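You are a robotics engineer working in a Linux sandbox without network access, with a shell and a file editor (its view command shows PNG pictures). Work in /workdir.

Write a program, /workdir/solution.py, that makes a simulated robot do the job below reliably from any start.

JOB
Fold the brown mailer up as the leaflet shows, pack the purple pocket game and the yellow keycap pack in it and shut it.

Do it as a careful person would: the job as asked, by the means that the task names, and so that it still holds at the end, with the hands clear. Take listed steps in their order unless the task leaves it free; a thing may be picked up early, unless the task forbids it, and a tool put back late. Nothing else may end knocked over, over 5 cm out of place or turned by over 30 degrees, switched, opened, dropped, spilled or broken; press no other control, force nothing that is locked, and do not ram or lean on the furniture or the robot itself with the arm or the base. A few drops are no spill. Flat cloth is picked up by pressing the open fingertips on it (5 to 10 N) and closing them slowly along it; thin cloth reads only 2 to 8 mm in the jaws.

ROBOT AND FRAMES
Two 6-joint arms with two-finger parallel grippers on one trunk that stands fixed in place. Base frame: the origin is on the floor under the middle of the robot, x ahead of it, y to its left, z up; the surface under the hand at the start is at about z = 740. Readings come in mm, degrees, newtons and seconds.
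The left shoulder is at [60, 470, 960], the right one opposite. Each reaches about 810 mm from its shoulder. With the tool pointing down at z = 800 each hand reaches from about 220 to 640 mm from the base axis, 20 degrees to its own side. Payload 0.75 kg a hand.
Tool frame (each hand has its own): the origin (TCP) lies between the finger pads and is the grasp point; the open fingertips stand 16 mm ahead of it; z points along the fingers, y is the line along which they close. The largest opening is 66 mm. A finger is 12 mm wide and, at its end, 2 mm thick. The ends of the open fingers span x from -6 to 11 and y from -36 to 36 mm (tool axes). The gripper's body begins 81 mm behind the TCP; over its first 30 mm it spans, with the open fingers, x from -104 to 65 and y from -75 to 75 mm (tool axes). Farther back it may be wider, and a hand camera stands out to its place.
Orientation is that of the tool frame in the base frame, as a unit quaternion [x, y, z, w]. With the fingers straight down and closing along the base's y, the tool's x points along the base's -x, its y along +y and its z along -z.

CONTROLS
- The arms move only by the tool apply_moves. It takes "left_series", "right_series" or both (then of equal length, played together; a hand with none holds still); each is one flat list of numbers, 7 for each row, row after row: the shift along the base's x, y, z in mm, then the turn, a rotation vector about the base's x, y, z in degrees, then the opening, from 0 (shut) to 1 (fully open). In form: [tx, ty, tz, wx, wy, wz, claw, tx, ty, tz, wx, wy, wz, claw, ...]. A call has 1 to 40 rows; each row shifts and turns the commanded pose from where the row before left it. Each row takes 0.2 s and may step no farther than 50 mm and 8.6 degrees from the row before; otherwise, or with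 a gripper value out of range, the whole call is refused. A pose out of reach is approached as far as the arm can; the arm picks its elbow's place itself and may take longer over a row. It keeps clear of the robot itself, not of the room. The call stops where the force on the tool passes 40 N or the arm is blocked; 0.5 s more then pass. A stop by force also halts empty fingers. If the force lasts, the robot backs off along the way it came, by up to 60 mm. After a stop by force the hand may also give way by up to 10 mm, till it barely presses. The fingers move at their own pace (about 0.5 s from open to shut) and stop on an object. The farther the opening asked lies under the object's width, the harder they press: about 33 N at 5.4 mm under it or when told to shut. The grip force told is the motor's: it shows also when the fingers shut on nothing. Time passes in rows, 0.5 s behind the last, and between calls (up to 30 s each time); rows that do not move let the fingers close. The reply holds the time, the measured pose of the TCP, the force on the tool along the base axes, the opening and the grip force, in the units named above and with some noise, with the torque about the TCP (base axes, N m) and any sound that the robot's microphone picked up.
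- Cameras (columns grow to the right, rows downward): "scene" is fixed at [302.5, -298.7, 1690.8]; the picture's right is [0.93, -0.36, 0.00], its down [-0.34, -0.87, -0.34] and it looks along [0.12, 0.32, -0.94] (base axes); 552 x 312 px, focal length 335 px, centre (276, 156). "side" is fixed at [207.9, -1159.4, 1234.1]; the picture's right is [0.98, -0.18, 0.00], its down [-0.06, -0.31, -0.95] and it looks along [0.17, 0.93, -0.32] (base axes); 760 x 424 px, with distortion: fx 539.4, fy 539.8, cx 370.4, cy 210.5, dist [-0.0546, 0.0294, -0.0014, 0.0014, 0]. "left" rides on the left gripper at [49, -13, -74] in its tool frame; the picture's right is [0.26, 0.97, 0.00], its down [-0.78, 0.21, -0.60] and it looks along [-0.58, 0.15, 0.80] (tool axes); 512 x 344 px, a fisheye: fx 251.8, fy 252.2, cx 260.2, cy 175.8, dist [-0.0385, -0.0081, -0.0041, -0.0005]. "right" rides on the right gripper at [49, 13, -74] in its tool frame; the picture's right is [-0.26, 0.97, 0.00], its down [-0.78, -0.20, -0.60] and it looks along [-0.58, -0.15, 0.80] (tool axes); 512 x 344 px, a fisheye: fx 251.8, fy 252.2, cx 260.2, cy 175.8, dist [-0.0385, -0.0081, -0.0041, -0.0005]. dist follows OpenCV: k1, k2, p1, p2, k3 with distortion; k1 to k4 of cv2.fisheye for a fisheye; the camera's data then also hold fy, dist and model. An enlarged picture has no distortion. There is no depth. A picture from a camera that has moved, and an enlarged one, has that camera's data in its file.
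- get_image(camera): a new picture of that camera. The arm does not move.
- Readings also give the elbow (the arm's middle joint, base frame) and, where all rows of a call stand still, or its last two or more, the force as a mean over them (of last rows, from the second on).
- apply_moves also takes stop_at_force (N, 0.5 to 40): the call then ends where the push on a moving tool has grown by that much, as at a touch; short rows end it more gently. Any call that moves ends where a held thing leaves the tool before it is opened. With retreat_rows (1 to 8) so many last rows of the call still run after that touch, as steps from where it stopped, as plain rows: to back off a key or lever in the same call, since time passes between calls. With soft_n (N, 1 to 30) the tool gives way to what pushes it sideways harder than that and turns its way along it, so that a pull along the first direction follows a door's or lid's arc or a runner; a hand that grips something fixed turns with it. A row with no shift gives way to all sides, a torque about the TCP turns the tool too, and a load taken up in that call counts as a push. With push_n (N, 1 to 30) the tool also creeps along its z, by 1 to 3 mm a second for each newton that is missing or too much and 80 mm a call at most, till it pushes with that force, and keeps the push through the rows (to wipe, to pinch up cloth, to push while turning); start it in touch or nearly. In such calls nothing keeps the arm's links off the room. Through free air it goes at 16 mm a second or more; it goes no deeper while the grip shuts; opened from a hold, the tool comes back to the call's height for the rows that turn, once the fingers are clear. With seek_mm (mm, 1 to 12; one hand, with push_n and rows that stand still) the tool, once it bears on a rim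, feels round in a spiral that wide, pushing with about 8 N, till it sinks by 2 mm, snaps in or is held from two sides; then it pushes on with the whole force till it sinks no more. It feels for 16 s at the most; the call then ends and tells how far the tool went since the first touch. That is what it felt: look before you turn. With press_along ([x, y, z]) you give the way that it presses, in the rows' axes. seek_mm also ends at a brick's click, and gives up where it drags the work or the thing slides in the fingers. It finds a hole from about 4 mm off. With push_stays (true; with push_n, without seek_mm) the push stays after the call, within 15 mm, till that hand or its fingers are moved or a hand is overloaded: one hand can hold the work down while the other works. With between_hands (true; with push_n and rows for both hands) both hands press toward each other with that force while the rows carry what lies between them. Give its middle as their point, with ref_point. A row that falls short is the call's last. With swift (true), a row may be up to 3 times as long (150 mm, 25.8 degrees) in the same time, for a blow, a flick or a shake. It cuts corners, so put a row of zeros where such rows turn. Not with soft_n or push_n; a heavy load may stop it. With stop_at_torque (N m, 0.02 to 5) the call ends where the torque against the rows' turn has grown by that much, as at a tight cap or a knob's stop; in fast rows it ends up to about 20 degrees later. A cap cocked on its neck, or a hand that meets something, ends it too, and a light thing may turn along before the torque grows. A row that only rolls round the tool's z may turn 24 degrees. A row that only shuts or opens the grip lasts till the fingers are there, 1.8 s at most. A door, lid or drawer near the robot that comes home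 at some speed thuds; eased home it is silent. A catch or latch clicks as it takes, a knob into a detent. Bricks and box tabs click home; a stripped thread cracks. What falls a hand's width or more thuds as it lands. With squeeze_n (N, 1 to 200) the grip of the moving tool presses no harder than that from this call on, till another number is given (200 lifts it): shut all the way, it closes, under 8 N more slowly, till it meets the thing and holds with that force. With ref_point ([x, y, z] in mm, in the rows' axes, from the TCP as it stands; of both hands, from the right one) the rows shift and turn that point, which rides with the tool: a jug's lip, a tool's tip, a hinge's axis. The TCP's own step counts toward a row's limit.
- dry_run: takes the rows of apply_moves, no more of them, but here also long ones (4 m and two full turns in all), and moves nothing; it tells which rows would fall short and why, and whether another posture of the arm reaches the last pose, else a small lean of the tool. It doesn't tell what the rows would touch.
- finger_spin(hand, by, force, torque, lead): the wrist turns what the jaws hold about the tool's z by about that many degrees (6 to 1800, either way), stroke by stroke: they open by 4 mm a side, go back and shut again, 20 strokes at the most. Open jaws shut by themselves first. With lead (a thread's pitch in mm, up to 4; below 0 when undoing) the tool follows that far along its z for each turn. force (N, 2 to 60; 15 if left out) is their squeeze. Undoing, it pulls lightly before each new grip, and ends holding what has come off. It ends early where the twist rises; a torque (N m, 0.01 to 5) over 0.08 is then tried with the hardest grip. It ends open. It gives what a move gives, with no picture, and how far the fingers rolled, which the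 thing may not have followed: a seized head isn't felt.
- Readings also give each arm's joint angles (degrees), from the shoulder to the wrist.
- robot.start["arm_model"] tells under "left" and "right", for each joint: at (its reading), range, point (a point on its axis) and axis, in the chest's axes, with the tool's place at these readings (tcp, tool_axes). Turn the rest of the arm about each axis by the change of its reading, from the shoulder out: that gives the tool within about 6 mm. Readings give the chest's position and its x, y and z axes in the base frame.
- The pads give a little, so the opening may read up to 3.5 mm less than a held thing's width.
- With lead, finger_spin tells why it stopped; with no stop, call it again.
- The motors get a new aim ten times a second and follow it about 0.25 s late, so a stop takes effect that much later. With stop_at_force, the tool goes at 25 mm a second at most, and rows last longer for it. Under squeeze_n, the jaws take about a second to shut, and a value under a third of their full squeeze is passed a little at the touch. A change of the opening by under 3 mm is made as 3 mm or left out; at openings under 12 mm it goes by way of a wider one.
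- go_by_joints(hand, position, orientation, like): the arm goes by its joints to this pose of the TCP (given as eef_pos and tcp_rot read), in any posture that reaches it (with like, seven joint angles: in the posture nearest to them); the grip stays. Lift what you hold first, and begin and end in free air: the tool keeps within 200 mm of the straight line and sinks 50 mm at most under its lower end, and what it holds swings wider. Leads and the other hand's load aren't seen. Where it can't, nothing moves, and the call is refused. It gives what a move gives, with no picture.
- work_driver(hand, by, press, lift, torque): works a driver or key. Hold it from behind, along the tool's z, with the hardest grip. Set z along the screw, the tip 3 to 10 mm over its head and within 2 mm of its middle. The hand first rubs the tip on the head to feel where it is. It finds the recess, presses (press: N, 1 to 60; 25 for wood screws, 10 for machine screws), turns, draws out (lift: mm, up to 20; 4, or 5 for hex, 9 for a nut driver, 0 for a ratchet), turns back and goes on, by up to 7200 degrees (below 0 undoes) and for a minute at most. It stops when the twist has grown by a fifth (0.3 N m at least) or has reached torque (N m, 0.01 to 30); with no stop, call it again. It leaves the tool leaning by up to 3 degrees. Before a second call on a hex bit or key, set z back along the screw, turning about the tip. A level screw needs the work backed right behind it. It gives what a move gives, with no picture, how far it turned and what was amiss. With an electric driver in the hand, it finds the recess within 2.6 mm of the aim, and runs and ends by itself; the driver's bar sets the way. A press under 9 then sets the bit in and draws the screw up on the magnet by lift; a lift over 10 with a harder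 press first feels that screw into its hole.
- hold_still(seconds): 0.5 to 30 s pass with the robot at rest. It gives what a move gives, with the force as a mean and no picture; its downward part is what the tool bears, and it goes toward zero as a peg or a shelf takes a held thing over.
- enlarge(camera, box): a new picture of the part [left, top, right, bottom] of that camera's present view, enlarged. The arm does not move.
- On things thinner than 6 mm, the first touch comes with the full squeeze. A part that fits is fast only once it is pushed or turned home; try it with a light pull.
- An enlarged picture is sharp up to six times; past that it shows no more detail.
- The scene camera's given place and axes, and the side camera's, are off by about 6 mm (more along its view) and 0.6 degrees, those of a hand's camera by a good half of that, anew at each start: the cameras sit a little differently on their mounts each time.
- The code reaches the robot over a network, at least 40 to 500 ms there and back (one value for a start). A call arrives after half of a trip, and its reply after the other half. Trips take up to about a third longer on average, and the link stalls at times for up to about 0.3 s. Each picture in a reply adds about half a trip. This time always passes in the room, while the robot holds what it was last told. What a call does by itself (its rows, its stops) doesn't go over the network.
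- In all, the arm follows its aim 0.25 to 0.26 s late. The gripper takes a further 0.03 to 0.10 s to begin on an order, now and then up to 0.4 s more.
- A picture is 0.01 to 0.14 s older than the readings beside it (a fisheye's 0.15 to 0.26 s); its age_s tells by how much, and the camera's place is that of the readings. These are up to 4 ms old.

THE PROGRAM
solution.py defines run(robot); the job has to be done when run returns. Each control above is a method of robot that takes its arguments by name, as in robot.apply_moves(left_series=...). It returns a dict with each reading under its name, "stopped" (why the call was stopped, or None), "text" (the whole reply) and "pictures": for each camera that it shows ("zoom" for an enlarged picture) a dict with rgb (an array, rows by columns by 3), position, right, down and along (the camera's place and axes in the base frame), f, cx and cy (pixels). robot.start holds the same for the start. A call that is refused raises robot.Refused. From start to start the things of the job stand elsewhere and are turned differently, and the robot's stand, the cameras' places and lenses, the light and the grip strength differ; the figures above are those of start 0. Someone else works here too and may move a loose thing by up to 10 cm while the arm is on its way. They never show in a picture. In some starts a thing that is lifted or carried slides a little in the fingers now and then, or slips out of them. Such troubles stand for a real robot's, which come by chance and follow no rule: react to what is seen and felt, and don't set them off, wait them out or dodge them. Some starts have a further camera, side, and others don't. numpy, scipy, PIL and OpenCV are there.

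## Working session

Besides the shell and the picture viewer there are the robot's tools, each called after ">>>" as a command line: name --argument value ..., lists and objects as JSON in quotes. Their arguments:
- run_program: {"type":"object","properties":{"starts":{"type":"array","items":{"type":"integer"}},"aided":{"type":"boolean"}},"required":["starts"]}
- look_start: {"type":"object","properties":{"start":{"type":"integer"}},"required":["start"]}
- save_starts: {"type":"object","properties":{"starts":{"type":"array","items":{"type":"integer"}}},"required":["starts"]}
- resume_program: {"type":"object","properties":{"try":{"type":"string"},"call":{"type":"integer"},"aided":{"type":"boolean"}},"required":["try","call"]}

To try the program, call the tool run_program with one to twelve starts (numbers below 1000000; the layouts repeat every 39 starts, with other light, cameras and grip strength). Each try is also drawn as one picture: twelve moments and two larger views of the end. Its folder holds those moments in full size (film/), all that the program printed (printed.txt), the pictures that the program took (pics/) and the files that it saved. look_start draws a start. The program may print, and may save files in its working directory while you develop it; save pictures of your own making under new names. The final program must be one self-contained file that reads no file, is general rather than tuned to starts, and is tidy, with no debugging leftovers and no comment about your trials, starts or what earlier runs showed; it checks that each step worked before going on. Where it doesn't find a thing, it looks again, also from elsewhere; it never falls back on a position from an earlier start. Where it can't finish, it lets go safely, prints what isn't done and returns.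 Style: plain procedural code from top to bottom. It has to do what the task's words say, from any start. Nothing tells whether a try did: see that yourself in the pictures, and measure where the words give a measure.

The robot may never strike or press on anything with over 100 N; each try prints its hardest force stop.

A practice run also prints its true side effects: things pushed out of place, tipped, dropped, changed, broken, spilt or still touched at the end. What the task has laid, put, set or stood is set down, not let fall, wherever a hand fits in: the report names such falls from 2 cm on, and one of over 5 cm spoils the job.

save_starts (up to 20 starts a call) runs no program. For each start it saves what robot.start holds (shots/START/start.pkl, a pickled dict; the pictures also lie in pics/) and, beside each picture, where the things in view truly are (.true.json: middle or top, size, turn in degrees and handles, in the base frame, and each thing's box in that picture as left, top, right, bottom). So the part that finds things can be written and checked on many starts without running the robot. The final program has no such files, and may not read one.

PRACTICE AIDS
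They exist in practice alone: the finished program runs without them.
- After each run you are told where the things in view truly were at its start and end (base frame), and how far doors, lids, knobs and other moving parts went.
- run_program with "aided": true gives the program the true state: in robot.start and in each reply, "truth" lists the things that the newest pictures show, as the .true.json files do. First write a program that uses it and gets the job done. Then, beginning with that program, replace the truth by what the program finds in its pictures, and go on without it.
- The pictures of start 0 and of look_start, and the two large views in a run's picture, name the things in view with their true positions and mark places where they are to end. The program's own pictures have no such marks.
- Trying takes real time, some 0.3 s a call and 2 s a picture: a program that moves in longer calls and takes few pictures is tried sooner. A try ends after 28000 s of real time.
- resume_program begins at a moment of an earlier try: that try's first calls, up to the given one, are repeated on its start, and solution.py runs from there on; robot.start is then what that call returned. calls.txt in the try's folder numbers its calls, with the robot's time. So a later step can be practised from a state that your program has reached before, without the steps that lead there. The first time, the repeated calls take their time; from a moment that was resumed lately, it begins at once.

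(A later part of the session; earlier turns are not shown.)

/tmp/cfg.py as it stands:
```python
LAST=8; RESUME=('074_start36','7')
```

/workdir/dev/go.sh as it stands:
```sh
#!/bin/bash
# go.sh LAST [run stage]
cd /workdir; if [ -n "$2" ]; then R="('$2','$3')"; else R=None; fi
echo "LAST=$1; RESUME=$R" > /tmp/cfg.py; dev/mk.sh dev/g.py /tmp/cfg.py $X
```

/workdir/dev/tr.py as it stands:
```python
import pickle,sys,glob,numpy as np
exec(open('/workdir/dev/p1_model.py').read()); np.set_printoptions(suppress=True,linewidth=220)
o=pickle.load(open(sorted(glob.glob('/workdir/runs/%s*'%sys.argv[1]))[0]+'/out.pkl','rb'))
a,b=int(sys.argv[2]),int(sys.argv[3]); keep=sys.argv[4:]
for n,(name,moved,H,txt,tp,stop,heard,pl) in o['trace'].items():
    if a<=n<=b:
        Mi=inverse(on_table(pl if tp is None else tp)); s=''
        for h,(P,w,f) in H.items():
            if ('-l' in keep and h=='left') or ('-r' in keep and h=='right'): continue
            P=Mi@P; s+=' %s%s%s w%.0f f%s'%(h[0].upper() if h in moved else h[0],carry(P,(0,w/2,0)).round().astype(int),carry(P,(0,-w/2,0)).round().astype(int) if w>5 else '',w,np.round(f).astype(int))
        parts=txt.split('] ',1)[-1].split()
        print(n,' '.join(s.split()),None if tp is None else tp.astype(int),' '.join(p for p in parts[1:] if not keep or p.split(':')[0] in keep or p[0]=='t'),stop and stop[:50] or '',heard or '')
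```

```bash
cd /workdir/dev; cat p6_*.py
```

```text
# ---------------------------------------------------------------- raising a flat panel

def hook_pose(name, spot, rotation, angle, opening):
    """The inner finger stands on the spot; the hand is turned about it like the panel."""
    panel = PANELS[name]
    return finger_at((*spot, CARD - 1), turn(panel["axis"] * angle) @ rotation, opening, panel["outward"])


def hook(state, hand, name):
    """Creases a flat panel a little: one fingertip pins the card by the crease, the other lifts the free edge."""
    s, outward, gap = SIDE[hand], PANELS[name]["outward"], 6
    edge, angles = {"wing": ((171, s * 119.5), (0, -15, 0)), "front": ((-109.5, s * 45), (10, 0, -90)),
                    "inner": ((-4, s * 201.7), (0, -10, 180))}[name.split()[-1]]
    spot, rotation = np.array(edge) + outward[:2] * (gap - WIDEST), lean(hand, *angles)
    flat = hook_pose(name, spot, rotation, -2.6, WIDEST)
    travel(state, hand, *[at(state, shifted(flat, (0, s * out, up)), WIDEST) for out, up in ((20, 110), (0, 30))])
    press_down(state, hand, flat, WIDEST, (0, 0, -18))
    work(state, hand, [at(state, shifted(flat, -outward * gap / 2 * part), 15, (0, 0, -18))
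                       for part in (0, 0.3, 0.6, 1, 1)], squeeze_n=13)
    if width(state, hand) < 40:
        raise Blocked()
    poses = [hook_pose(name, spot, rotation, angle, width(state, hand)) for angle in steps(-2.6, 29, count=11)]
    work(state, hand, [at(state, pose, 15, (0, 0, -15)) for pose in poses])
    rest(state, 4)
    if width(state, hand) < 40:
        raise Blocked()
    state["folds"][name] = 12
    poses = [hook_pose(name, spot, rotation, angle, WIDEST) for angle in steps(29, 29, -2.6, count=4)]
    path = [at(state, pose, WIDEST, (0, 0, -6)) for pose in poses]
    path += [at(state, shifted(flat, (0, 0, up)), WIDEST) for up in (0, 3, 8, 20, 45, 75, 105)]
    work(state, hand, path, squeeze_n=200)


def lift_edge(state, hand, kind, name):
    """Sees to it that a finger fits under the panel's free edge."""
    do_step(state, hand, kind, hook, {name: (3, 110)}, [{}])


# ---------------------------------------------------------------- the back and front walls

def wing_grip(hand, back, wing, reach):
    """Jaws astride the hand's own lid wing, with the tips that far from its crease."""
    grip = frame((178, SIDE[hand] * (72.3 + reach), CARD / 2), rz(-SIDE[hand] * 24) @ lean(hand, 90) @ rz(180))
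    return panel_frames({"back": back, hand + " wing": wing})[hand + " wing"] @ grip


def swing_back(state, hand, name):
    """Takes the lid by its raised wing, swings it up with the back wall, and on over the base."""
    def grip(back, wing, reach=22, opening=0):
        return at(state, wing_grip(hand, back, wing, reach), opening)

    lift_edge(state, hand, "side", hand + " wing")
    travel(state, hand, at(state, frame((150, SIDE[hand] * 130, 120), lean(hand, 10, 0, 60)), 50),
           at(state, shifted(wing_grip(hand, 0, 43, 70), (0, 0, 30)), 50), grip(0, 43, 62, 50), step=20)
    work(state, hand, [grip(0, 43, *key) for key in steps((62, 50), (48, 56), (31, 46), (22, 16), count=4)])
    work(state, hand, [grip(0, 43)] * 4, squeeze_n=20)
    if width(state, hand) < 1:
        raise Blocked()
    work(state, hand, [grip(*key) for key in steps((0, 43), (30, 30), (60, 10), (90, 0))])
    if width(state, hand) < 1:
        raise Blocked()
    state["folds"].update({"back": 85, "lid": 5})
    slide(state, work_place(state, [hand], 218, 80), wing_grip(hand, 90, 0, 22))
    look(state, HANDS)
    work(state, hand, [grip(*key) for key in steps((90, 0), (110, 0), (130, 0), (148, -3))])
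    rest(state, 4)
    work(state, hand, [grip(*key) for key in steps((148, -3), (88, -6), count=10)])
    work(state, hand, [grip(88, 0, reach, 40) for reach in (22, 22, 22, 35, 50, 70, 90, 120)], squeeze_n=200)
    state["folds"].update({"lid": 0, hand + " wing": 4})


OVERBEND = [(146, 8), (152, 14), (156, 19), (159, 23)]      # angle aimed at and force that set a wall upright


def press_back(state, hand, name):
    """Pushes the back wall far over with the fingertips, so that it springs back to upright."""
    def push(angle, clear=0, force=0):
        rotation = lean(hand, np.interp(angle, (90, 140), (60, 30)), np.interp(angle, (90, 140), (24, 16)), -90)
        return at(state, against({"back": angle}, "back", (102, s * 58), rotation, clear), 0, (0, 0, -force))

    s, now = SIDE[hand], state["folds"]["back"]
    travel(state, hand, row(shifted(push(now, 10)[0], (0, s * 110, 50))), push(now, 10))
    path = [push(*key) for key in steps((now, 10), (now, 0), count=3) + steps((now, 0), (115, 0), (138, 0))]
    work(state, hand, path + [push(angle, 0, force) for angle, force in OVERBEND for _ in range(2)])
    rest(state, 4)
    keys = steps((159, 0, 23), (140, 0, 0), count=3) + steps((140, 0, 0), (110, 0, 0), (88, 10, 0), count=5)
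    path = [push(*key) for key in keys]
    work(state, hand, path + [row(shifted(path[-1][0], (0, s * out, 0.4 * out))) for out in (20, 50, 80, 110)])
    state["folds"].update({side + " back ear": -12 for side in HANDS})


def press_front(state, hand, name):
    """Gets one finger under the front wall's raised edge and pushes the wall far over, near the holding hand."""
    def by_edge(angle, depth, out=0, up=0):
        point = on_panel({"front": angle}, "front", (-109.5, v, 0)) + rotation[:, 2] * depth + (-out, 0, up)
        return at(state, finger_at(point, rotation, 50, (1, 0, 0)), 50)

    def by_face(radius, angle, opening, force=0):
        point = on_panel({"front": angle}, "front", (-52.5 - radius, v, 0))
        return at(state, finger_at(point, rotation, opening, (1, 0, 0)), opening, (0, 0, -force))

    lift_edge(state, hand, "side", name)
    rotation, v, now = lean(hand, 25, -15, -90), -SIDE[hand] * 50, min(state["folds"]["front"], 70)
    travel(state, hand, by_edge(now, 7, 8, 90), by_edge(now, 7, 8, 30), by_edge(now, 8, 8))
    keys = steps((now, 8, 8), (now, 8, 0), count=2) + steps((now, 8, 0), (max(now, 45), 7, 0), (72, 13, 0), count=8)
    path = [by_edge(*key) for key in keys]
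    path += [by_face(*key) for key in steps((44, 75, 50), (46, 120, 30), (50, 140, 24), count=7)]
    work(state, hand, path + [by_face(50, angle, 24, force) for angle, force in OVERBEND for _ in range(2)])
    rest(state, 4)
    keys = steps((50, 159, 24, 23), (48, 141, 28, 0), count=3) + steps((48, 141, 28), (46, 110, 40), (50, 80, 50), count=5)
    path = [by_face(*key) for key in keys]
    work(state, hand, path + [row(shifted(path[-1][0], (0, 0, up)), 50) for up in (15, 35, 60)])
    state["folds"].update({side + " front ear": -8 for side in HANDS})


# ---------------------------------------------------------------- ears and wings

def astride(hand, sign, inner, outer, v, z, tilt=66, trail=0):
    """Jaws from the side about the front (-1) or back (1) wall; the tips stand inner and outer mm inside it."""
    yaw = 7 + 0.4 * trail if sign < 0 else -0.6 * trail
    rotation = rz(SIDE[hand] * yaw) @ lean(hand, tilt, 0, -90)
    return finger_at((sign * (52.5 - inner), SIDE[hand] * v, z), rotation, inner - outer, (sign, 0, 0)), inner - outer


def fold_in(state, hand, name):
    """Sweeps an ear or a wing inward and pinches it against its wall, so that it springs back to square."""
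    def key(inner, outer, v, z, *more):
        return at(state, *astride(hand, sign, inner + slant * z, outer + slant * z, crease + v, z, *more))

    sign = -1 if "front" in name else 1
    if "ear" in name:
        crease, slant, first, radii, heights, tilts = 81.5, 0, -30, (41, 33), (17, 38), (50, 66)
    else:
        crease, slant, first, radii, heights, tilts = 73.8, -0.035, -10, (35, 37), (96, 108), (60, 66)
    arc = []
    for angle in range(first, 91, 10):
        radius, z, tilt, trail, opening = (np.interp(angle, (35, 90), ends)
                                           for ends in (radii, heights, tilts, (15, 0), (20, radii[1] + 15)))
        inner = radius * np.sin(np.radians(angle))
        arc.append((inner, inner - opening, radius * np.cos(np.radians(angle)), z, tilt, trail))
    (inner, outer, _, low, *slope), high = arc[0], heights[1]
    inner, outer = min(inner - 1.5, -14), min(outer - 1.5, -34)
    travel(state, hand, key(inner, outer, 100, low + 40, *slope), key(inner, outer, radii[0] + 8, low + 3, *slope))
    pinch = steps(arc[-1][:3], (31, -14, -11.5), (25, -6, -21.5), (19, -1.5, -28.5), (12.3, -1.5, -29.5), count=3)
    steer(state, hand, [key(*values) for values in arc], 3)
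    work(state, hand, [key(*values, high) for values in pinch])
    rest(state, 4)
    loosen = steps(pinch[-1], (26, -1.5, -25.5), (33, -1.5, -9.5), (33, -1.5, 2.5), (30, -4, 28.5), count=3)
    path = [key(*values, high) for values in loosen]
    work(state, hand, path + [key(30, -4, 60, high + 12), key(30, -4, 92, high + 30)])


# ---------------------------------------------------------------- the double side walls

CARRY_KEYS = [(0, 1, 15, 0, 48), (3, 5, 21, 0, 50), (15, 9, 24, 0, 54), (35, 14, 28, 10, 56), (60, 23, 32, 45, 52),
              (80, 31, 36, 60, 45), (88, 40, 38, 56, 32)]                # outer, top, inner, opening, tilt
ROLL_KEYS = [(90, 48, 40, 42, 24), (90, 68, 36, 44, 16), (90, 92, 34, 48, 11),       # outer, top, inner, way along it, tilt
             (90, 96, 44, 50, 9)]
AGAIN_KEYS = [(50, 50, 50, 40, 60), (70, 52, 50, 40, 40), (90, 58, 50, 42, 18)]


def side_pose(hand, upper, opening, tilt):
    """The upper, later inner, fingertip stands at (v, z) of the hand's own side."""
    s = SIDE[hand]
    rotation = lean(hand, tilt, np.interp(tilt, (11, 18, 30), (-30, -22, -8)))
    point = (np.interp(tilt, (9, 18), (11, -1)), s * upper[0], upper[1])
    return finger_at(point, rotation, opening, rx(-s * tilt) @ (0, s, 0)), opening


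def inner_spot(outer, top, inner, along):
    """(v, z) of a point on the inner wall's outer face, that far from its crease."""
    return on_panel({"left outer": outer, "left top": top, "left inner": inner}, "left inner", (0, 147.1 + along, 0))[1:]


def carry_pose(hand, outer, top, inner, opening, tilt):
    """The upper finger bears the inner wall's free edge, and further on its face."""
    slope = np.radians(max(outer + top + inner, 113 - tilt))
    tip = inner_spot(outer, top, inner, 54.6) - 12 * np.array([np.cos(slope), np.sin(slope)])
    return side_pose(hand, tip, opening, tilt)


def roll_pose(hand, outer, top, inner, along, tilt):
    """One fingertip backs the outer wall, the other bears on the inner wall."""
    upper = inner_spot(outer, top, inner, along)
    normal = np.array([np.sin(np.radians(outer)), -np.cos(np.radians(outer))])
    opening = (((83.2, 1.5) - upper) @ normal + 1.5) / np.sin(np.radians(outer + tilt))
    return side_pose(hand, upper, opening, tilt)[0], opening


def raise_side(state, hand):
    """Gets the fingers under the inner wall's edge and carries it up and over, with the outer wall between them."""
    lift_edge(state, hand, "floor", hand + " inner")
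    travel(state, hand, at(state, *side_pose(hand, (215, 70), 0, 46)), at(state, *side_pose(hand, (212, 12), 0, 46)))
    poses = [side_pose(hand, key[:2], 0, key[2]) for key in steps((212, 12, 46), (207, 5, 47), (196, 4, 48), count=3)]
    poses += [carry_pose(hand, *key) for key in steps(*CARRY_KEYS[:4], count=4) + steps(*CARRY_KEYS[3:], count=5)]
    work(state, hand, [at(state, *pose) for pose in poses])
    return [ROLL_KEYS[0]] + steps(*ROLL_KEYS, count=4)


def retake_side(state, hand):
    """Sets the jaws about a side that has sprung back half rolled."""
    pose, _ = roll_pose(hand, *AGAIN_KEYS[0])
    travel(state, hand, *[at(state, pose @ frame((0, 0, -back)), WIDEST) for back in (90, 45)])
    work(state, hand, [at(state, pose @ frame((0, 0, -back)), WIDEST) for back in (30, 15, 5, 0)])
    return steps(*AGAIN_KEYS, *ROLL_KEYS[2:], count=4)


def roll_side(state, hand, name):
    """Raises the outer wall, rolls its top and the inner wall over the ears, and presses the tabs into their slots."""
    keys = retake_side(state, hand) if state["folds"].get(hand + " top", 0) > 42 else raise_side(state, hand)
    steer(state, hand, [at(state, *roll_pose(hand, *key)) for key in keys], 4)
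    jaws = inverse(on_table(state["place"])) @ hand_pose(state, hand)
    inner_tip = carry(jaws, (0, -SIDE[hand] * width(state, hand) / 2, 0))
    along = np.clip(np.linalg.norm(inner_tip[1:] - (SIDE[hand] * 78, 58)), 40, 51)
    keys = steps((90, 96, 44, along, 9), (90, 85, 80, along - 2, 7), (90, 72, 108, along - 2.5, 5.5), count=5)
    shut = roll_pose(hand, *keys[-1])[0]
    work(state, hand, [at(state, *roll_pose(hand, *key)) for key in keys] + [at(state, shut)] * 3)
    for force in (14, 22, 28):
        if state["reply"].get("heard") or width(state, hand) > 14:
            break
        work(state, hand, [at(state, shifted(shut, (0, 0, -3)), 0, (0, 0, -force * part)) for part in (0.6, 0.8, 1, 1)])
    path = [at(state, shut)] + [at(state, shifted(shut, (0, 0, up)), 24) for up in (0, 0, 8, 25, 45, 65, 90)]
    work(state, hand, path)


def side_choices(hand):
    names = [hand + " " + name for name in ("outer", "top", "inner")]
    return [dict(zip(names, angles)) for angles in
            ((90, 81, 98), (0, 0, 0), (0, 1, 13), (20, 5, 15), (45, 20, 20), (50, 50, 50), (66, 55, 55))]


# ---------------------------------------------------------------- the lid

def flap_grip(hand, back, flap, reach):
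    """Jaws astride the tuck flap from the hand's own side, with the tips that far inside its edge."""
    grip = frame((240, SIDE[hand] * 67.2, CARD / 2), rz(-SIDE[hand] * 30) @ lean(hand, 90) @ rz(180))
    return panel_frames({"back": back, "flap": flap})["flap"] @ grip @ frame((0, 0, reach))


def fold_flap(state, hand, name):
    def grip(flap, reach=17, opening=0):
        return at(state, flap_grip(hand, upright, flap, reach), opening)

    upright, now = state["folds"]["back"] + state["folds"].get("lid", 0), state["folds"].get("flap", 0)
    travel(state, hand, grip(now, -70, 30), grip(now, -15, 30))
    work(state, hand, [grip(now, reach, 30) for reach in (-5, 5, 12, 17)] + [grip(now)] * 4, squeeze_n=10)
    if width(state, hand) < 1:
        raise Blocked()
    work(state, hand, [grip(flap) for flap in steps(now, 122, count=20)])
    rest(state, 4)
    work(state, hand, [grip(flap) for flap in steps(122, 72, count=8)])
    work(state, hand, [grip(72, reach, 26) for reach in (17, 17, 10, 0, -15, -40, -70)], squeeze_n=200)


CORNER_KEYS = [(0, 66, 35, -8, 13, 30), (14, 78, 35, 8, 7, 28), (25, 80, 35, 15, 0, 26), (45, 92, 35, 20, 0, 18),
               (54, 112, 34, 20, 0, 12), (68, 111, 29, 20, 0, 12), (70, 97, 24, 20, 0, 12), (76, 92, 18, 20, 0, 12)]


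def corner_pose(hand, lid, flap, ahead, behind, clear, tilt):
    """One fingertip on the lid behind the flap's crease, the other ahead of it on the flap; and their joint force."""
    frames = panel_frames({"back": 89, "lid": lid, "flap": flap})
    rear = carry(frames["lid"], (211.2 - behind, -SIDE[hand] * 12, -clear))
    front = carry(frames["flap"], (211.2 + ahead, -SIDE[hand] * 12, 0))
    chord = rear - front
    pitch = ry(np.degrees(np.arctan2(-chord[2], chord[0])))
    on_flap = max(flap - 66, 0) / ahead
    on_lid = (6.0 * (11 + 0.41 * lid) - on_flap * (101.7 * np.cos(np.radians(flap)) + ahead)) / (101.7 - behind)
    force = on_flap * frames["flap"][:3, 2] + max(on_lid, 0) * frames["lid"][:3, 2]
    middle = (rear + front) / 2 + pitch[:, 2] * 6 * np.sin(np.radians(tilt))
    return frame(middle, pitch @ lean(hand, tilt, 0, -90)), np.linalg.norm(chord), force


def tuck_flap(state, hand):
    """Brings the lid down with its flap bent in behind the front wall, and lets the flap spring against that wall."""
    pose, opening, _ = corner_pose(hand, *CORNER_KEYS[0])
    travel(state, hand, *[at(state, shifted(pose, shift), opening) for shift in ((0, SIDE[hand] * 150, 30), (0, 0, 18))])
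    travel(state, hand, at(state, shifted(pose, (0, 0, 4)), opening), step=10)
    steer(state, hand, [at(state, *corner_pose(hand, *key)) for key in steps(*CORNER_KEYS)])


def shut_lid(state, hand, name):
    """Tucks the flap in, unless it is in already, and presses the lid home."""
    def on_lid(lid, pitch, force):
        point = on_panel({"back": 89, "lid": lid}, "lid", (191.2, -SIDE[hand] * 12, -1.5))
        return at(state, finger_at(point, ry(pitch) @ lean(hand, 14, 0, -90), 26, (-1, 0, 0)), 26, (0, 0, -force))

    start = (76, -35, 3)
    if folded(state, {"lid": (58, 100), "flap": (85, 120)}):
        start = (state["folds"]["lid"] - 5, -15, 0)
        travel(state, hand, *[row(shifted(on_lid(*start)[0], (0, 0, up)), 26) for up in (70, 10)])
    else:
        tuck_flap(state, hand)
    release(state)
    steer(state, hand, [on_lid(*key) for key in steps(start, (82, 0, 3), (90, 8, 4), count=5)], 5, 9)
    work(state, hand, [on_lid(91, 8, force) for force in (6, 6, 6, 9, 9, 9)])
    rest(state, 4)
    top = on_lid(91, 8, 0)[0]
    work(state, hand, [row(shifted(top, (0, SIDE[hand] * up / 3, up)), 26) for up in (0, 8, 25, 50, 80)])
```

```bash
cd /workdir/dev; cat p7_*.py g.py dbg.py mk.sh
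```

```text
# ---------------------------------------------------------------- the packs

def pack_grip(hand):
    """The hand in a pack's frame; it leans so as to keep its camera off the raised lid."""
    return frame((0, 0, 5), lean(hand, 0, -14, 180))


def grip_place(state, hand, place):
    """Of the two ways round to take a pack, the one that the wrist reaches best and that clears the robot's stand."""
    def cost(turned):
        pose = on_table(turned) @ pack_grip(hand)
        return abs(posture(state["arm"][hand], pose)[5] + 60) + 20 * awkwardness(state, hand, pose)

    return min((place + (0, 0, half) for half in (0, 180)), key=cost)


def pick(state, name):
    """Takes a pack off the table by its long sides; returns the hand."""
    for _ in range(5):
        place = state["packs"][name]
        hand = "left" if place[1] > 0 else "right"
        grip = on_table(grip_place(state, hand, place)) @ pack_grip(hand)
        try:
            travel(state, hand, row(shifted(grip, (0, 0, 130)), WIDEST), row(shifted(grip, (0, 0, 60)), WIDEST))
            views = [take_view(state, hand)] + [take_view(state, camera, grip[:3, 3]) for camera in fixed_cameras(state)]
            if not find_pack(state, name, views, place):
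                look_for(state, hand, name)
                continue
            shift = state["packs"][name] - place
            if np.linalg.norm(shift[:2]) > 15 or abs((shift[2] + 90) % 180 - 90) > 20:
                continue
            grip = min((on_table(state["packs"][name] + (0, 0, half)) @ pack_grip(hand) for half in (0, 180)),
                       key=lambda pose: np.abs(pose - grip)[:3, :3].max())
            travel(state, hand, row(shifted(grip, (0, 0, 30)), WIDEST), row(grip, WIDEST), step=8)
            work(state, hand, [row(grip)] * 4, squeeze_n=20)
            work(state, hand, [row(shifted(grip, (0, 0, up))) for up in (3, 9, 16)])
            if holds_pack(state, hand, name):
                return hand
        except Blocked:
            pass
        back_off(state, hand)
    raise Stuck("the " + name + " could not be picked up")


def holds_pack(state, hand, name):
    return -5 < width(state, hand) - PACKS[name]["width"] < 3


def look_for(state, hand, name):
    """Looks for a pack all over the table, from several poses."""
    views = []
    for x, y, z, *angles in SIGHT_POSES[1::3]:
        move(state, **{hand: [row(frame((x, SIDE[hand] * y, z + 80), lean(hand, *angles)), WIDEST)]})
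        views.append(take_view(state, hand))
    stand_by(state, hand)
    views += [take_view(state, camera) for camera in state["lenses"]]
    if not find_pack(state, name, views):
        raise Stuck("the " + name + " was not found")


def carry_pack(state, hand, name, grip, poses, step):
    """Carries a pack through poses of its own frame; tells whether it is still held."""
    path = route(state, hand, [row(pose @ grip) for pose in poses], step)
    return follow(state, {hand: path}, HANDS, carrying=True) and holds_pack(state, hand, name)


def let_go(state, hand, name, rises):
    pose, opening = state["last"][hand][0], min(PACKS[name]["width"] + 10, WIDEST)
    follow(state, {hand: [row(shifted(pose, (0, 0, up)), opening) for up in (1, 1, 1) + rises]}, HANDS, squeeze_n=200)


def set_aside(state, name):
    """Moves a pack out of the way of the folding, if it lies in it."""
    for _ in range(4):
        if abs(state["packs"][name][1]) > 375:
            return
        hand = pick(state, name)
        spots = [np.array([x, SIDE[hand] * 425.0, 0]) for x in (380, 340, 420, 460)]
        spot = min(spots, key=lambda place: (np.abs(state["blocked"] - place[:2]) < (70, 55)).all(axis=1).sum())
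        if all(carry_pack(state, hand, name, pack_grip(hand), [shifted(on_table(spot), (0, 0, up))], step)
               for up, step in ((16, 20), (-1, 5))):
            let_go(state, hand, name, (8, 25, 50, 80))
            state["packs"][name] = spot
            stand_by(state, hand)
        else:
            back_off(state, hand)
            look_for(state, hand, name)
    raise Stuck("the " + name + " could not be moved aside")


def lower_into_box(state, hand, name, u, z):
    """Carries a pack over the side wall and down to its place; tells whether it got there."""
    box, grip, s = on_table(state["place"]), pack_grip(hand), SIDE[hand]
    if not carry_pack(state, hand, name, grip, [box @ frame((0, s * v, up)) for v, up in ((250, 18), (160, 74))], 25):
        return False
    grip = held_pack(state, hand, name, grip)
    down = [box @ frame(point) for point in ((0, 0, z + 4), (u, 0, z + 2), (u, 0, z - 1))]
    return (carry_pack(state, hand, name, grip, [box @ frame((0, 0, 74))], 25)
            and carry_pack(state, hand, name, grip, down, 8)
            and (hand_pose(state, hand) - down[-1] @ grip)[2, 3] < 9)


def pack_in(state, name, u, z):
    """Lays a pack in the box, that far behind its middle and that high."""
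    for _ in range(4):
        hand = pick(state, name)
        look(state, [OTHER[hand]])
        if lower_into_box(state, hand, name, u, z):
            let_go(state, hand, name, (8, 20, 45, 75, 95))
            del state["packs"][name]
            move(state, **{hand: [at(state, frame((-30, SIDE[hand] * 200, 115)) @ pack_grip(hand), WIDEST)]})
            stand_by(state, hand)
            return
        back_off(state, hand)
        look_for(state, hand, name)
    raise Stuck("the " + name + " could not be packed")


# ---------------------------------------------------------------- the job

def clear_table(state):
    survey(state, calibrate(state))
    stand_by(state, *HANDS)
    for name in PACKS:
        set_aside(state, name)


def lay_out(state):
    """Slides the blank nearly square to the robot, clear of the leaflet, and picks the hand that is to raise the lid."""
    def flat_place(side):
        y, yaw = SIDE[side] * 65.0, SIDE[side] * 8.0
        return np.array([min(max(300, state["edge"] + 65), room_ahead(state, y, yaw)), y, yaw])

    def effort(side):
        return sum(awkwardness(state, side, on_table(place) @ hold_pose(side, "ear")[0])
                   for place in (state["place"], flat_place(state["lead"]))) - 0.01 * SIDE[side] * state["place"][1]

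    state["lead"] = max(HANDS, key=lambda side: flat_place(side)[0] + 0.02 * SIDE[side] * state["place"][1])
    bring_to(state, min(HANDS, key=effort), "ear", flat_place(state["lead"]))
    release(state)
    views = take_views(state, HANDS)
    move(state, **{side: [row(frame((330, SIDE[side] * 170, 850), lean(side, 25, -10, 0)), WIDEST)] for side in HANDS})
    learn_from(state, views + [take_view(state, side) for side in HANDS], False)
    stand_by(state, *HANDS)


def raise_back(state):
    choices = angles_of("back", 78, 15, 30, 45, 60) + [{"back": 0, state["lead"] + " wing": wing} for wing in (0, 14)]
    do_step(state, state["lead"], "side", swing_back, {"back": (60, 100)}, choices)


def set_walls(state):
    hand = state["lead"]
    make_room(state, hand, 205, 110)
    lift_edge(state, hand, "side", "front")
    make_room(state, hand, 110, 170)
    do_step(state, hand, "side", press_back, {"back": (84, 100)}, angles_of("back", 87, 78))
    make_room(state, hand, 205, 90)
    do_step(state, hand, "side", press_front, {"front": (83, 100)}, angles_of("front", 86, 0, 13, 30, 50, 70))


def fold_ears(state):
    for hand in (state["lead"], OTHER[state["lead"]]):
        for ear, behind, ahead in ((hand + " front ear", 195, 90), (hand + " back ear", 110, 170)):
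            make_room(state, hand, behind, ahead)
            do_step(state, hand, "side", fold_in, {ear: (70, 115)}, angles_of(ear, 92, -10, 10))
    bring_to(state, state["lead"], "side", work_place(state, HANDS, 180, 148))


def fold_sides(state):
    for hand in (OTHER[state["lead"]], state["lead"]):
        do_step(state, hand, "floor", roll_side, {hand + " outer": (84, 96), hand + " inner": (75, 115)}, side_choices(hand))
    release(state)
    state["folds"].update({"front": 89, "back": 89})


def pack_both(state):
    pack_in(state, "pocket game", 3, 3)
    pack_in(state, "keycap pack", 6, 20)


def fold_lid(state):
    do_step(state, "left", "rim", fold_flap, {"flap": (55, 90)}, angles_of("flap", 68, 0, 20, 45))
    for hand in HANDS:
        wing = hand + " wing"
        do_step(state, hand, "rim", fold_in, {wing: (75, 110)}, [{wing: angle, "lid": 3} for angle in (87, 0, 25, 50)])


def close(state):
    choices = [{"lid": lid, "flap": flap} for lid, flap in
               ((91, 88), (79, 94), (68, 103), (0, 70), (20, 70), (38, 70), (52, 70), (62, 70), (72, 15))]
    choices += [{"lid": 66, "flap": 95, hand + " wing": 0} for hand in HANDS]
    do_step(state, "right", "edge", shut_lid, {"lid": (86, 100), "flap": (80, 100)}, choices)


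JOB = [("making room", clear_table), ("laying the mailer out", lay_out), ("raising the back wall", raise_back),
       ("setting both walls upright", set_walls), ("folding the ears", fold_ears), ("folding the sides", fold_sides),
       ("packing", pack_both), ("folding the flap and the wings", fold_lid), ("shutting the lid", close)]


def let_all_go(state):
    """Frees whatever the hands hold or pin, and takes them clear."""
    for hand in HANDS:
        if not (state["holder"] and state["holder"][0] == hand) and hand_pose(state, hand)[2, 3] < TABLE + 160:
            back_off(state, hand)
    release(state)
    stand_by(state, *HANDS)


def run(robot):
    state = new_state(robot)
    for number, (_, step) in enumerate(JOB):
        try:
            step(state)
        except (Stuck, Blocked, robot.Refused) as trouble:
            print("Stopped:", trouble)
            print("Not done:", ", ".join(name for name, _ in JOB[number:]))
            let_all_go(state)
            return


# ---- dev runner
import traceback,builtins
LOG=open('log.txt','w'); ACTS=[]
def print(*a): builtins.print(*a,file=LOG,flush=True)
_look,_do,_find,_slide=look,do_step,find_pack,slide
def fresh(st):
    r=st['robot'].last
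    return r if r and 'truth' in r else None
class Count2(Count):
    last=None; seen={}
    def __getattr__(s,name):
        f=Count.__getattr__(s,name)
        def g(**k):
            r=f(**k)
            if 'truth' in r: s.last=r; s.seen.update(tdict(r))
            if 'left_width' in r and S: OUT.setdefault('trace',{})[s.n]=(name,[h for h in HANDS if h+'_series' in k],{h:(forward(S[0]['arm'][h],np.array(r[h+'_joint angles'],float)[JOINTS])[0],r[h+'_width'],r[h+'_force']) for h in HANDS},angs(r),trueplace(r) if 'truth' in r and 'brown mailer' in tdict(r) else None,r.get('stopped'),r.get('heard'),S[0].get('place'))
            return r
        return g
S=[]
def tnow(st):
    T=st['robot'].seen
    return {n.replace(' wall top',' top').replace(' wall','').replace('lid wing','wing').replace('tuck ',''):x['now'] for n,x in T.items() if 'now' in x}
def sh(n): return ''.join(w[0] for w in n.split()) if ' ' in n else n[:2].upper()
LV=[None]; _tv=take_views; _held=held_pack
def take_views(st,hands): LV[0]=_tv(st,hands); return LV[0]
def held_pack(st,hand,name,grip):
    g=_held(st,hand,name,grip); f,v=st['dev']; d=g@inverse(grip); d=inverse(d); T=[x for n,x in st['robot'].seen.items() if n.endswith(name) and 'goal' not in n]
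    print('  held',name[:3],'h',f['hits'],'shift',d[:3,3],turn_vector(d[:3,:3]),'est-true',T and carry(f['pose'],(0,0,8.5))-T[0]['centre'],T and T[0].get('tilt'),'@%d'%st['robot'].n)
    OUT['held%d'%st['robot'].n]={'views':slim([v]),'pose':hand_pose(st,hand),'grip':grip,'name':name,'true':T,'place':st['place'],'folds':dict(st['folds'])}
    return g
def look(st,hands,choices=({},)):
    st['robot'].seen={}; before=(st['place'],dict(st['folds']))
    try: _look(st,hands,choices); views=LV[0]; st['nlook']=st.get('nlook',0)+1
    except Stuck: print('  look FAILED hits',st['fitted']['hits']); raise
    T=st['robot'].seen; txt=''
    if 'brown mailer' in T:
        m=T['brown mailer']; tp=np.array([*m['centre'][:2],m['yaw']+90.]); now=tnow(st); names={n for c in choices for n in c}
        txt='d%s t%s '%((st['place']-tp).round(1),m.get('tilt'))+' '.join('%s %d/%d'%(sh(n),st['folds'].get(n,0),a) for n,a in now.items() if n in names or abs(a-st['folds'].get(n,0))>3.5)
    else: tp,now=st['place'],{}; txt=' '.join('%s %d'%(sh(n),st['folds'].get(n,0)) for n in {n for c in choices for n in c})
    OUT['look%d'%st['nlook']]={'views':slim(views),'truth':tp,'now':now,'choices':choices,'place':st['place'],'folds':dict(st['folds']),'before':before}
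    print('  L%d'%st['nlook'],st['place'].round().astype(int),'h%d'%st['fitted']['hits'],txt)
    return views
def do_step(st,hand,kind,action,wanted,choices):
    def act(*a):
        print(action.__name__,a[1][0],a[2],'@%d'%st['robot'].n); ACTS.append(action.__name__+':'+sh(a[2])); action(*a)
    return _do(st,hand,kind,act,wanted,choices)
def slide(st,goal,also=None):
    print('slide',st['holder'][0][0],goal.round()); return _slide(st,goal,also)
def find_pack(st,name,views,near=None):
    ok=_find(st,name,views,near); T=[x for n,x in st['robot'].seen.items() if n.endswith(name) and 'goal' not in n]
    p=st['packs'].get(name)
    print('  pack',name[:3],ok,p,'%.2f'%st['dev'][0],st['dev'][1],'true',T and (T[0]['centre'],(T[0]['yaw']+90)%180)); st['npack']=st.get('npack',0)+1
    OUT['pack%d'%st['npack']]={'views':slim(views),'near':near,'name':name,'true':T,'st':{k:(dict(st[k]) if k!='place' else st[k]) for k in('place','folds','packs')}}
    return ok
def run(robot):
    if RESUME:
        st=load(robot,*RESUME); st['robot']=Count2(robot,st['ncalls']); first=int(RESUME[1])+1
    else: st=new_state(Count2(robot)); first=0
    S.append(st)
    try:
        for k in range(first,LAST+1):
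            JOB[k][1](st); ck(st,str(k))
            if k==0: print('edge',st['edge'],'room',[work_place({**st,'place':[999]},[h],0,150)[0]+150 for h in HANDS])
        end='DONE'
    except Exception: print(traceback.format_exc()[-900:]); end='FAILED in %d: '%k+traceback.format_exc().splitlines()[-1][-90:]
    finally: dump()
    builtins.print(end,'retries',{a:ACTS.count(a) for a in ACTS if ACTS.count(a)>1},list(st['lenses']),st.get('lead'))


import pickle,glob,os,time
OUT={}
np.set_printoptions(suppress=True,linewidth=200,precision=1)
def tdict(r):
    t=r['truth']; t=t if isinstance(t,list) else t['things']
    return {x['name'].replace('brown mailer ',''):x for x in t}
SHORT={'front wall':'F','back wall':'B','lid':'L','tuck flap':'T'}
for _h in('left','right'):
    for _n,_s in(('front ear','fe'),('back ear','be'),('outer wall','o'),('wall top','t'),('inner wall','i'),('lid wing','w')): SHORT[_h+' '+_n]=_h[0]+_s
def angs(r):
    if 'truth' not in r: return ''
    T=tdict(r); m=T.get('brown mailer',{})
    return '%s %s t%s '%(np.array(m.get('centre',[0])).astype(int),m.get('yaw',-90)+90,m.get('tilt'))+' '.join('%s:%d'%(s,T[n]['now']) for n,s in SHORT.items() if n in T and abs(T[n]['now'])>0.6)
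def trueplace(r):
    T=tdict(r); m=T['brown mailer']
    return np.array([*m['centre'][:2],m['yaw']+90.])
def dump(): pickle.dump(OUT,open('out.pkl','wb'))
def slim(views): return [{k:v[k] for k in('picture','camera','name','angles','doubt')} for v in views]
def rp(st,tag,h,short=False):
    Mi=inverse(on_table(st['place'])); H=Mi@hand_pose(st,h); w=st['reply'][h+'_width']
    print(tag.ljust(6),h[0],carry(H,(0,w/2,0)).round().astype(int),carry(H,(0,-w/2,0)).round().astype(int),'w',w,st['reply'][h+'_grasp_force'],'f',np.round(st['reply'][h+'_force']).astype(int),'' if short else angs(st['reply']),st['reply']['stopped'] or '')
class Count:
    def __init__(s,robot,n=0): s.r=robot; s.n=n; s.start=robot.start; s.Refused=robot.Refused
    def __getattr__(s,name):
        f=getattr(s.r,name)
        def g(**k):
            s.n+=1; r=f(**k)
            if r.get('stopped'): print('   STOP',s.n,r['stopped'][:90])
            if r.get('heard'): print('   HEARD',s.n,r['heard'])
            return r
        return g
def ck(st,name):
    d={k:v for k,v in st.items() if k!='robot'}; d['ncalls']=st['robot'].n
    pickle.dump(d,open('ck_%s.pkl'%name,'wb')); print('CK',name,st['robot'].n,'t',st['reply'].get('clock'))
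def load(robot,runno,name):
    st=pickle.load(open(sorted(glob.glob('/workdir/runs/%s*'%runno))[0]+'/ck_%s.pkl'%name,'rb')); st['robot']=Count(robot,st['ncalls']); return st
#!/bin/bash
cd /workdir; cat dev/p[0-9]_*.py dev/dbg.py "$@" > solution.py; python3 -m py_compile solution.py
```

```bash
cd /workdir/dev; sed -i 's/shut_lid, {"lid": (86, 100), "flap": (80, 100)}/shut_lid, {"lid": (83, 100), "flap": (80, 100)}/' p7_job.py; grep -n "shut_lid, {" p7_job.py; ./go.sh 8 074_start36 7; grep CK ../runs/074_start36/log.txt
```

```text
195:    do_step(state, "right", "edge", shut_lid, {"lid": (83, 100), "flap": (80, 100)}, choices)
CK 0 43 t 106.9
CK 1 65 t 139.9
CK 2 101 t 236.4
CK 3 149 t 369.7
CK 4 216 t 535.2
CK 5 288 t 742.8
CK 6 324 t 831.2
CK 7 377 t 968.8
CK 8 407 t 1044.7
```

>>> resume_program --try "074_start36" --call 377 --aided true

```text
start 36: the program ran to its end; ended at 1048 s after 31 calls; force stops 0; side effects: none; picture: runs/076_start36/film.png
truly, at the start (base frame, mm): brown mailer middle [274.0, 113.0, 741.0], turned -88.0 degrees; purple pocket game middle [258.0, 372.0, 748.0], turned 29.0 degrees; brown mailer inside top [278.0, 113.0, 743.0], turned -88.0 degrees; yellow keycap pack middle [284.0, -276.0, 748.0], turned 138.0 degrees; brown mailer right inner wall middle [281.0, -62.0, 741.0], turned to 0.0 degrees (shut 90.0, open 0.0); brown mailer right wall top middle [280.0, -31.0, 741.0], turned to 0.0 degrees (shut 90.0, open 0.0); brown mailer left inner wall middle [266.0, 288.0, 741.0], turned to 0.0 degrees (shut 90.0, open 0.0); brown mailer right outer wall middle [279.0, 1.0, 741.0], turned to -0.0 degrees (shut 90.0, open 0.0); brown mailer left back ear middle [349.0, 219.0, 741.0], turned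 to 0.0 degrees (shut 90.0, open 0.0); brown mailer left wall top middle [267.0, 257.0, 741.0], turned to 0.0 degrees (shut 90.0, open 0.0); brown mailer right front ear middle [199.0, 7.0, 741.0], turned to -0.0 degrees (shut 90.0, open 0.0); brown mailer right back ear middle [358.0, 14.0, 741.0], turned to 0.0 degrees (shut 90.0, open 0.0); brown mailer left lid wing middle [430.0, 213.0, 741.0], turned to 0.0 degrees (shut 90.0, open 0.0); brown mailer left outer wall middle [269.0, 225.0, 741.0], turned to -0.0 degrees (shut 90.0, open 0.0); brown mailer right lid wing middle [439.0, 27.0, 741.0], turned to 0.0 degrees (shut 90.0, open 0.0); brown mailer front wall middle [193.0, 109.0, 741.0], turned to 0.0 degrees (shut 90.0, open 0.0)
truly, at the end (base frame, mm): brown mailer middle [380.0, -7.0, 741.0], turned -91.0 degrees; purple pocket game middle [383.0, -5.0, 751.0], turned 90.0 degrees; brown mailer inside top [384.0, -7.0, 743.0], turned -91.0 degrees; yellow keycap pack middle [385.0, -8.0, 768.0], turned 89.0 degrees; brown mailer right wall top middle [379.0, -87.0, 798.0], turned to 93.7 degrees (shut 90.0, open 0.0); brown mailer left wall top middle [381.0, 74.0, 798.0], turned to 94.4 degrees (shut 90.0, open 0.0); brown mailer right front ear middle [349.0, -86.0, 769.0], turned to 89.4 degrees (shut 90.0, open 0.0); brown mailer right outer wall middle [378.0, -90.0, 770.0], turned to 89.5 degrees (shut 90.0, open 0.0); brown mailer left front ear middle [351.0, 74.0, 769.0], turned to 89.4 degrees (shut 90.0, open 0.0); brown mailer left outer wall middle [381.0, 77.0, 770.0], turned to 89.5 degrees (shut 90.0, open 0.0); brown mailer right inner wall middle [379.0, -83.0, 770.0], turned to 85.6 degrees (shut 90.0, open 0.0); brown mailer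 right lid wing middle [380.0, -77.0, 775.0], turned to 93.4 degrees (shut 90.0, open 0.0); brown mailer left inner wall middle [381.0, 70.0, 770.0], turned to 84.9 degrees (shut 90.0, open 0.0); brown mailer right back ear middle [408.0, -87.0, 768.0], turned to 89.5 degrees (shut 90.0, open 0.0); brown mailer left lid wing middle [382.0, 65.0, 775.0], turned to 91.2 degrees (shut 90.0, open 0.0); brown mailer left back ear middle [410.0, 73.0, 768.0], turned to 89.5 degrees (shut 90.0, open 0.0)
truly, parts that move: brown mailer right inner wall turns from 90 (shut) to 0 (open) degrees: 0 at the start, 0 to 109.3 on the way, 85.6 at the end; brown mailer right wall top turns from 90 (shut) to 0 (open) degrees: 0 at the start, -0.1 to 98.6 on the way, 93.7 at the end; brown mailer left inner wall turns from 90 (shut) to 0 (open) degrees: 0 at the start, 0 to 109.3 on the way, 84.9 at the end; brown mailer right outer wall turns from 90 (shut) to 0 (open) degrees: -0 at the start, -0.3 to 90.5 on the way, 89.5 at the end; brown mailer left back ear turns from 90 (shut) to 0 (open) degrees: 0 at the start, -42.4 to 158.7 on the way, 89.5 at the end; brown mailer left wall top turns from 90 (shut) to 0 (open) degrees: 0 at the start, -0.1 to 98.9 on the way, 94.4 at the end; brown mailer right front ear turns from 90 (shut) to 0 (open) degrees: -0 at the start, -29.2 to 161.7 on the way, 89.4 at the end; brown mailer right back ear turns from 90 (shut) to 0 (open) degrees: 0 at the start, -42.4 to 160 on the way, 89.5 at the end
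DONE retries {} ['scene', 'right', 'left', 'side'] left
```

```bash
cd /workdir/dev; cat ../runs/076_start36/log.txt; python3 tr.py 076_start36 380 410 L T lw rw -r | tail -30
```

```text
  L39 [381  -3  -1] h541 d[ 2.6  3.5 -0.2] t0 lt 80/94 li 98/85 rt 80/93
  L40 [381  -2  -1] h498 d[ 3.1  4.  -0. ] t0 lt 80/94 li 98/85 rt 80/93 ri 98/85
shut_lid r lid @387
   STOP 399 stopped in row 3 (right hand): the held thing left the tool; the commanded pose is now the
  L41 [383  -2  -1] h658 d[2.7 4.6 0.2] t0 rt 80/93 lt 80/94 ri 98/85 rw 92/93 li 98/84 lw 87/91
CK 8 408 t 1046.0
380 L[-42 81 82][-8 81 82] w34 f[-1 1 0] [378  -6  -1] t0 L:-1 T:67 lw:91 rw:93  
384 L[-42 82 60][-8 82 61] w34 f[ 3 -3 23] [378  -6  -1] t0 L:-1 T:67 lw:91  
388 l[-42 83 60][-8 83 60] w34 f[ 2 -1 23] [378  -6  -1] t1 L:-1 T:67 lw:91 rw:93  
389 l[-42 83 60][-8 83 60] w34 f[ 2 -3 23] [378  -6  -1] t1 L:-1 T:67 lw:91 rw:93  
390 l[-43 83 60][-9 83 60] w34 f[ 2 -2 22] [378  -6  -1] t1 L:10 T:88 lw:91 rw:93  
391 l[-42 83 60][-8 83 60] w34 f[ 1 -2 21] [378  -6  -1] t1 L:20 T:82 lw:91 rw:93  
392 l[-43 82 60][-9 82 60] w34 f[ 2 -6 21] [378  -6  -1] t0 L:44 T:92 lw:93 rw:93  
393 l[-43 82 60][-9 83 60] w34 f[ 2 -4 20] [378  -6  -1] t0 L:49 T:117 lw:93 rw:93  
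394 l[-43 82 60][-9 83 60] w34 f[ 2 -4 22] [378  -6  -1] t0 L:64 T:118 lw:96 rw:93  
395 l[-42 82 60][-9 82 60] w34 f[ 2 -2 21] [378  -5  -1] t0 L:69 T:105 lw:98 rw:93  
396 l[-42 81 60][-9 82 60] w34 f[ 1 -3 22] [378  -5  -1] t0 L:74 T:104 lw:102 rw:93  
397 L[-46 153 127][-12 153 127] w34 f[-2 1 -1] [380  -6  -1] t0 L:74 T:103 lw:91 rw:93  
398 L[-18 274 168][-82 256 173] w66 f[0 1 0] [381  -6  -1] t0 L:74 T:103 lw:91 rw:93  
399 l[-19 274 169][-82 256 173] w66 f[ 2 -1 0] [382  -6  -1] t0 L:81 T:97 lw:91 rw:93 stopped in row 3 (right hand): the held thing left 
400 L[-18 274 168][-81 256 172] w66 f[ 1 -1 1] [380  -6  -1] t0 L:83 T:95 lw:91 rw:93  
401 l[-18 274 167][-82 256 172] w66 f[ 1 -1 2] [380  -6  -1] t0 L:90 T:88 lw:91 rw:93  
402 l[-18 274 167][-82 256 172] w66 f[1 0 1] [380  -6  -1] t0 L:91 T:88 lw:91 rw:93  
403 l[-18 275 167][-82 257 172] w66 f[ 0 -1 1] [380  -7  -1] t0 L:91 T:88 lw:91 rw:93  
404 l[-18 275 167][-82 257 172] w66 f[ 1 -1 0] [380  -7  -1] t0 L:91 T:88 lw:91 rw:93  
405 l[-19 275 167][-82 257 171] w66 f[ 0 -1 0] [380  -7  -1] t0 lw:91 rw:93  
```

View /workdir/runs/076_start36/film.png

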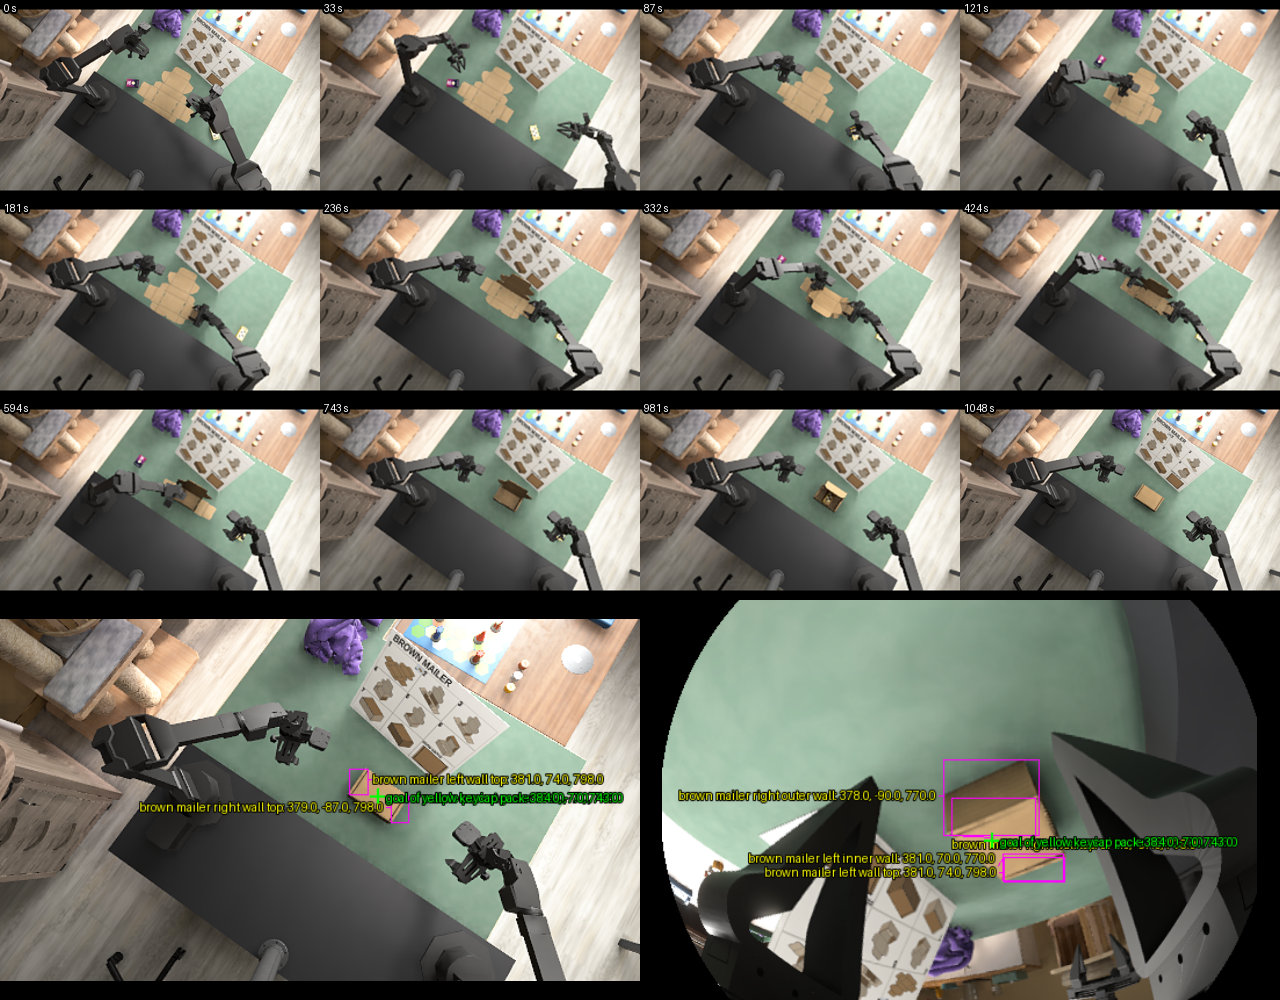

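```bash
cd /workdir/dev; ./go.sh 8
```

```text
(no output)
```

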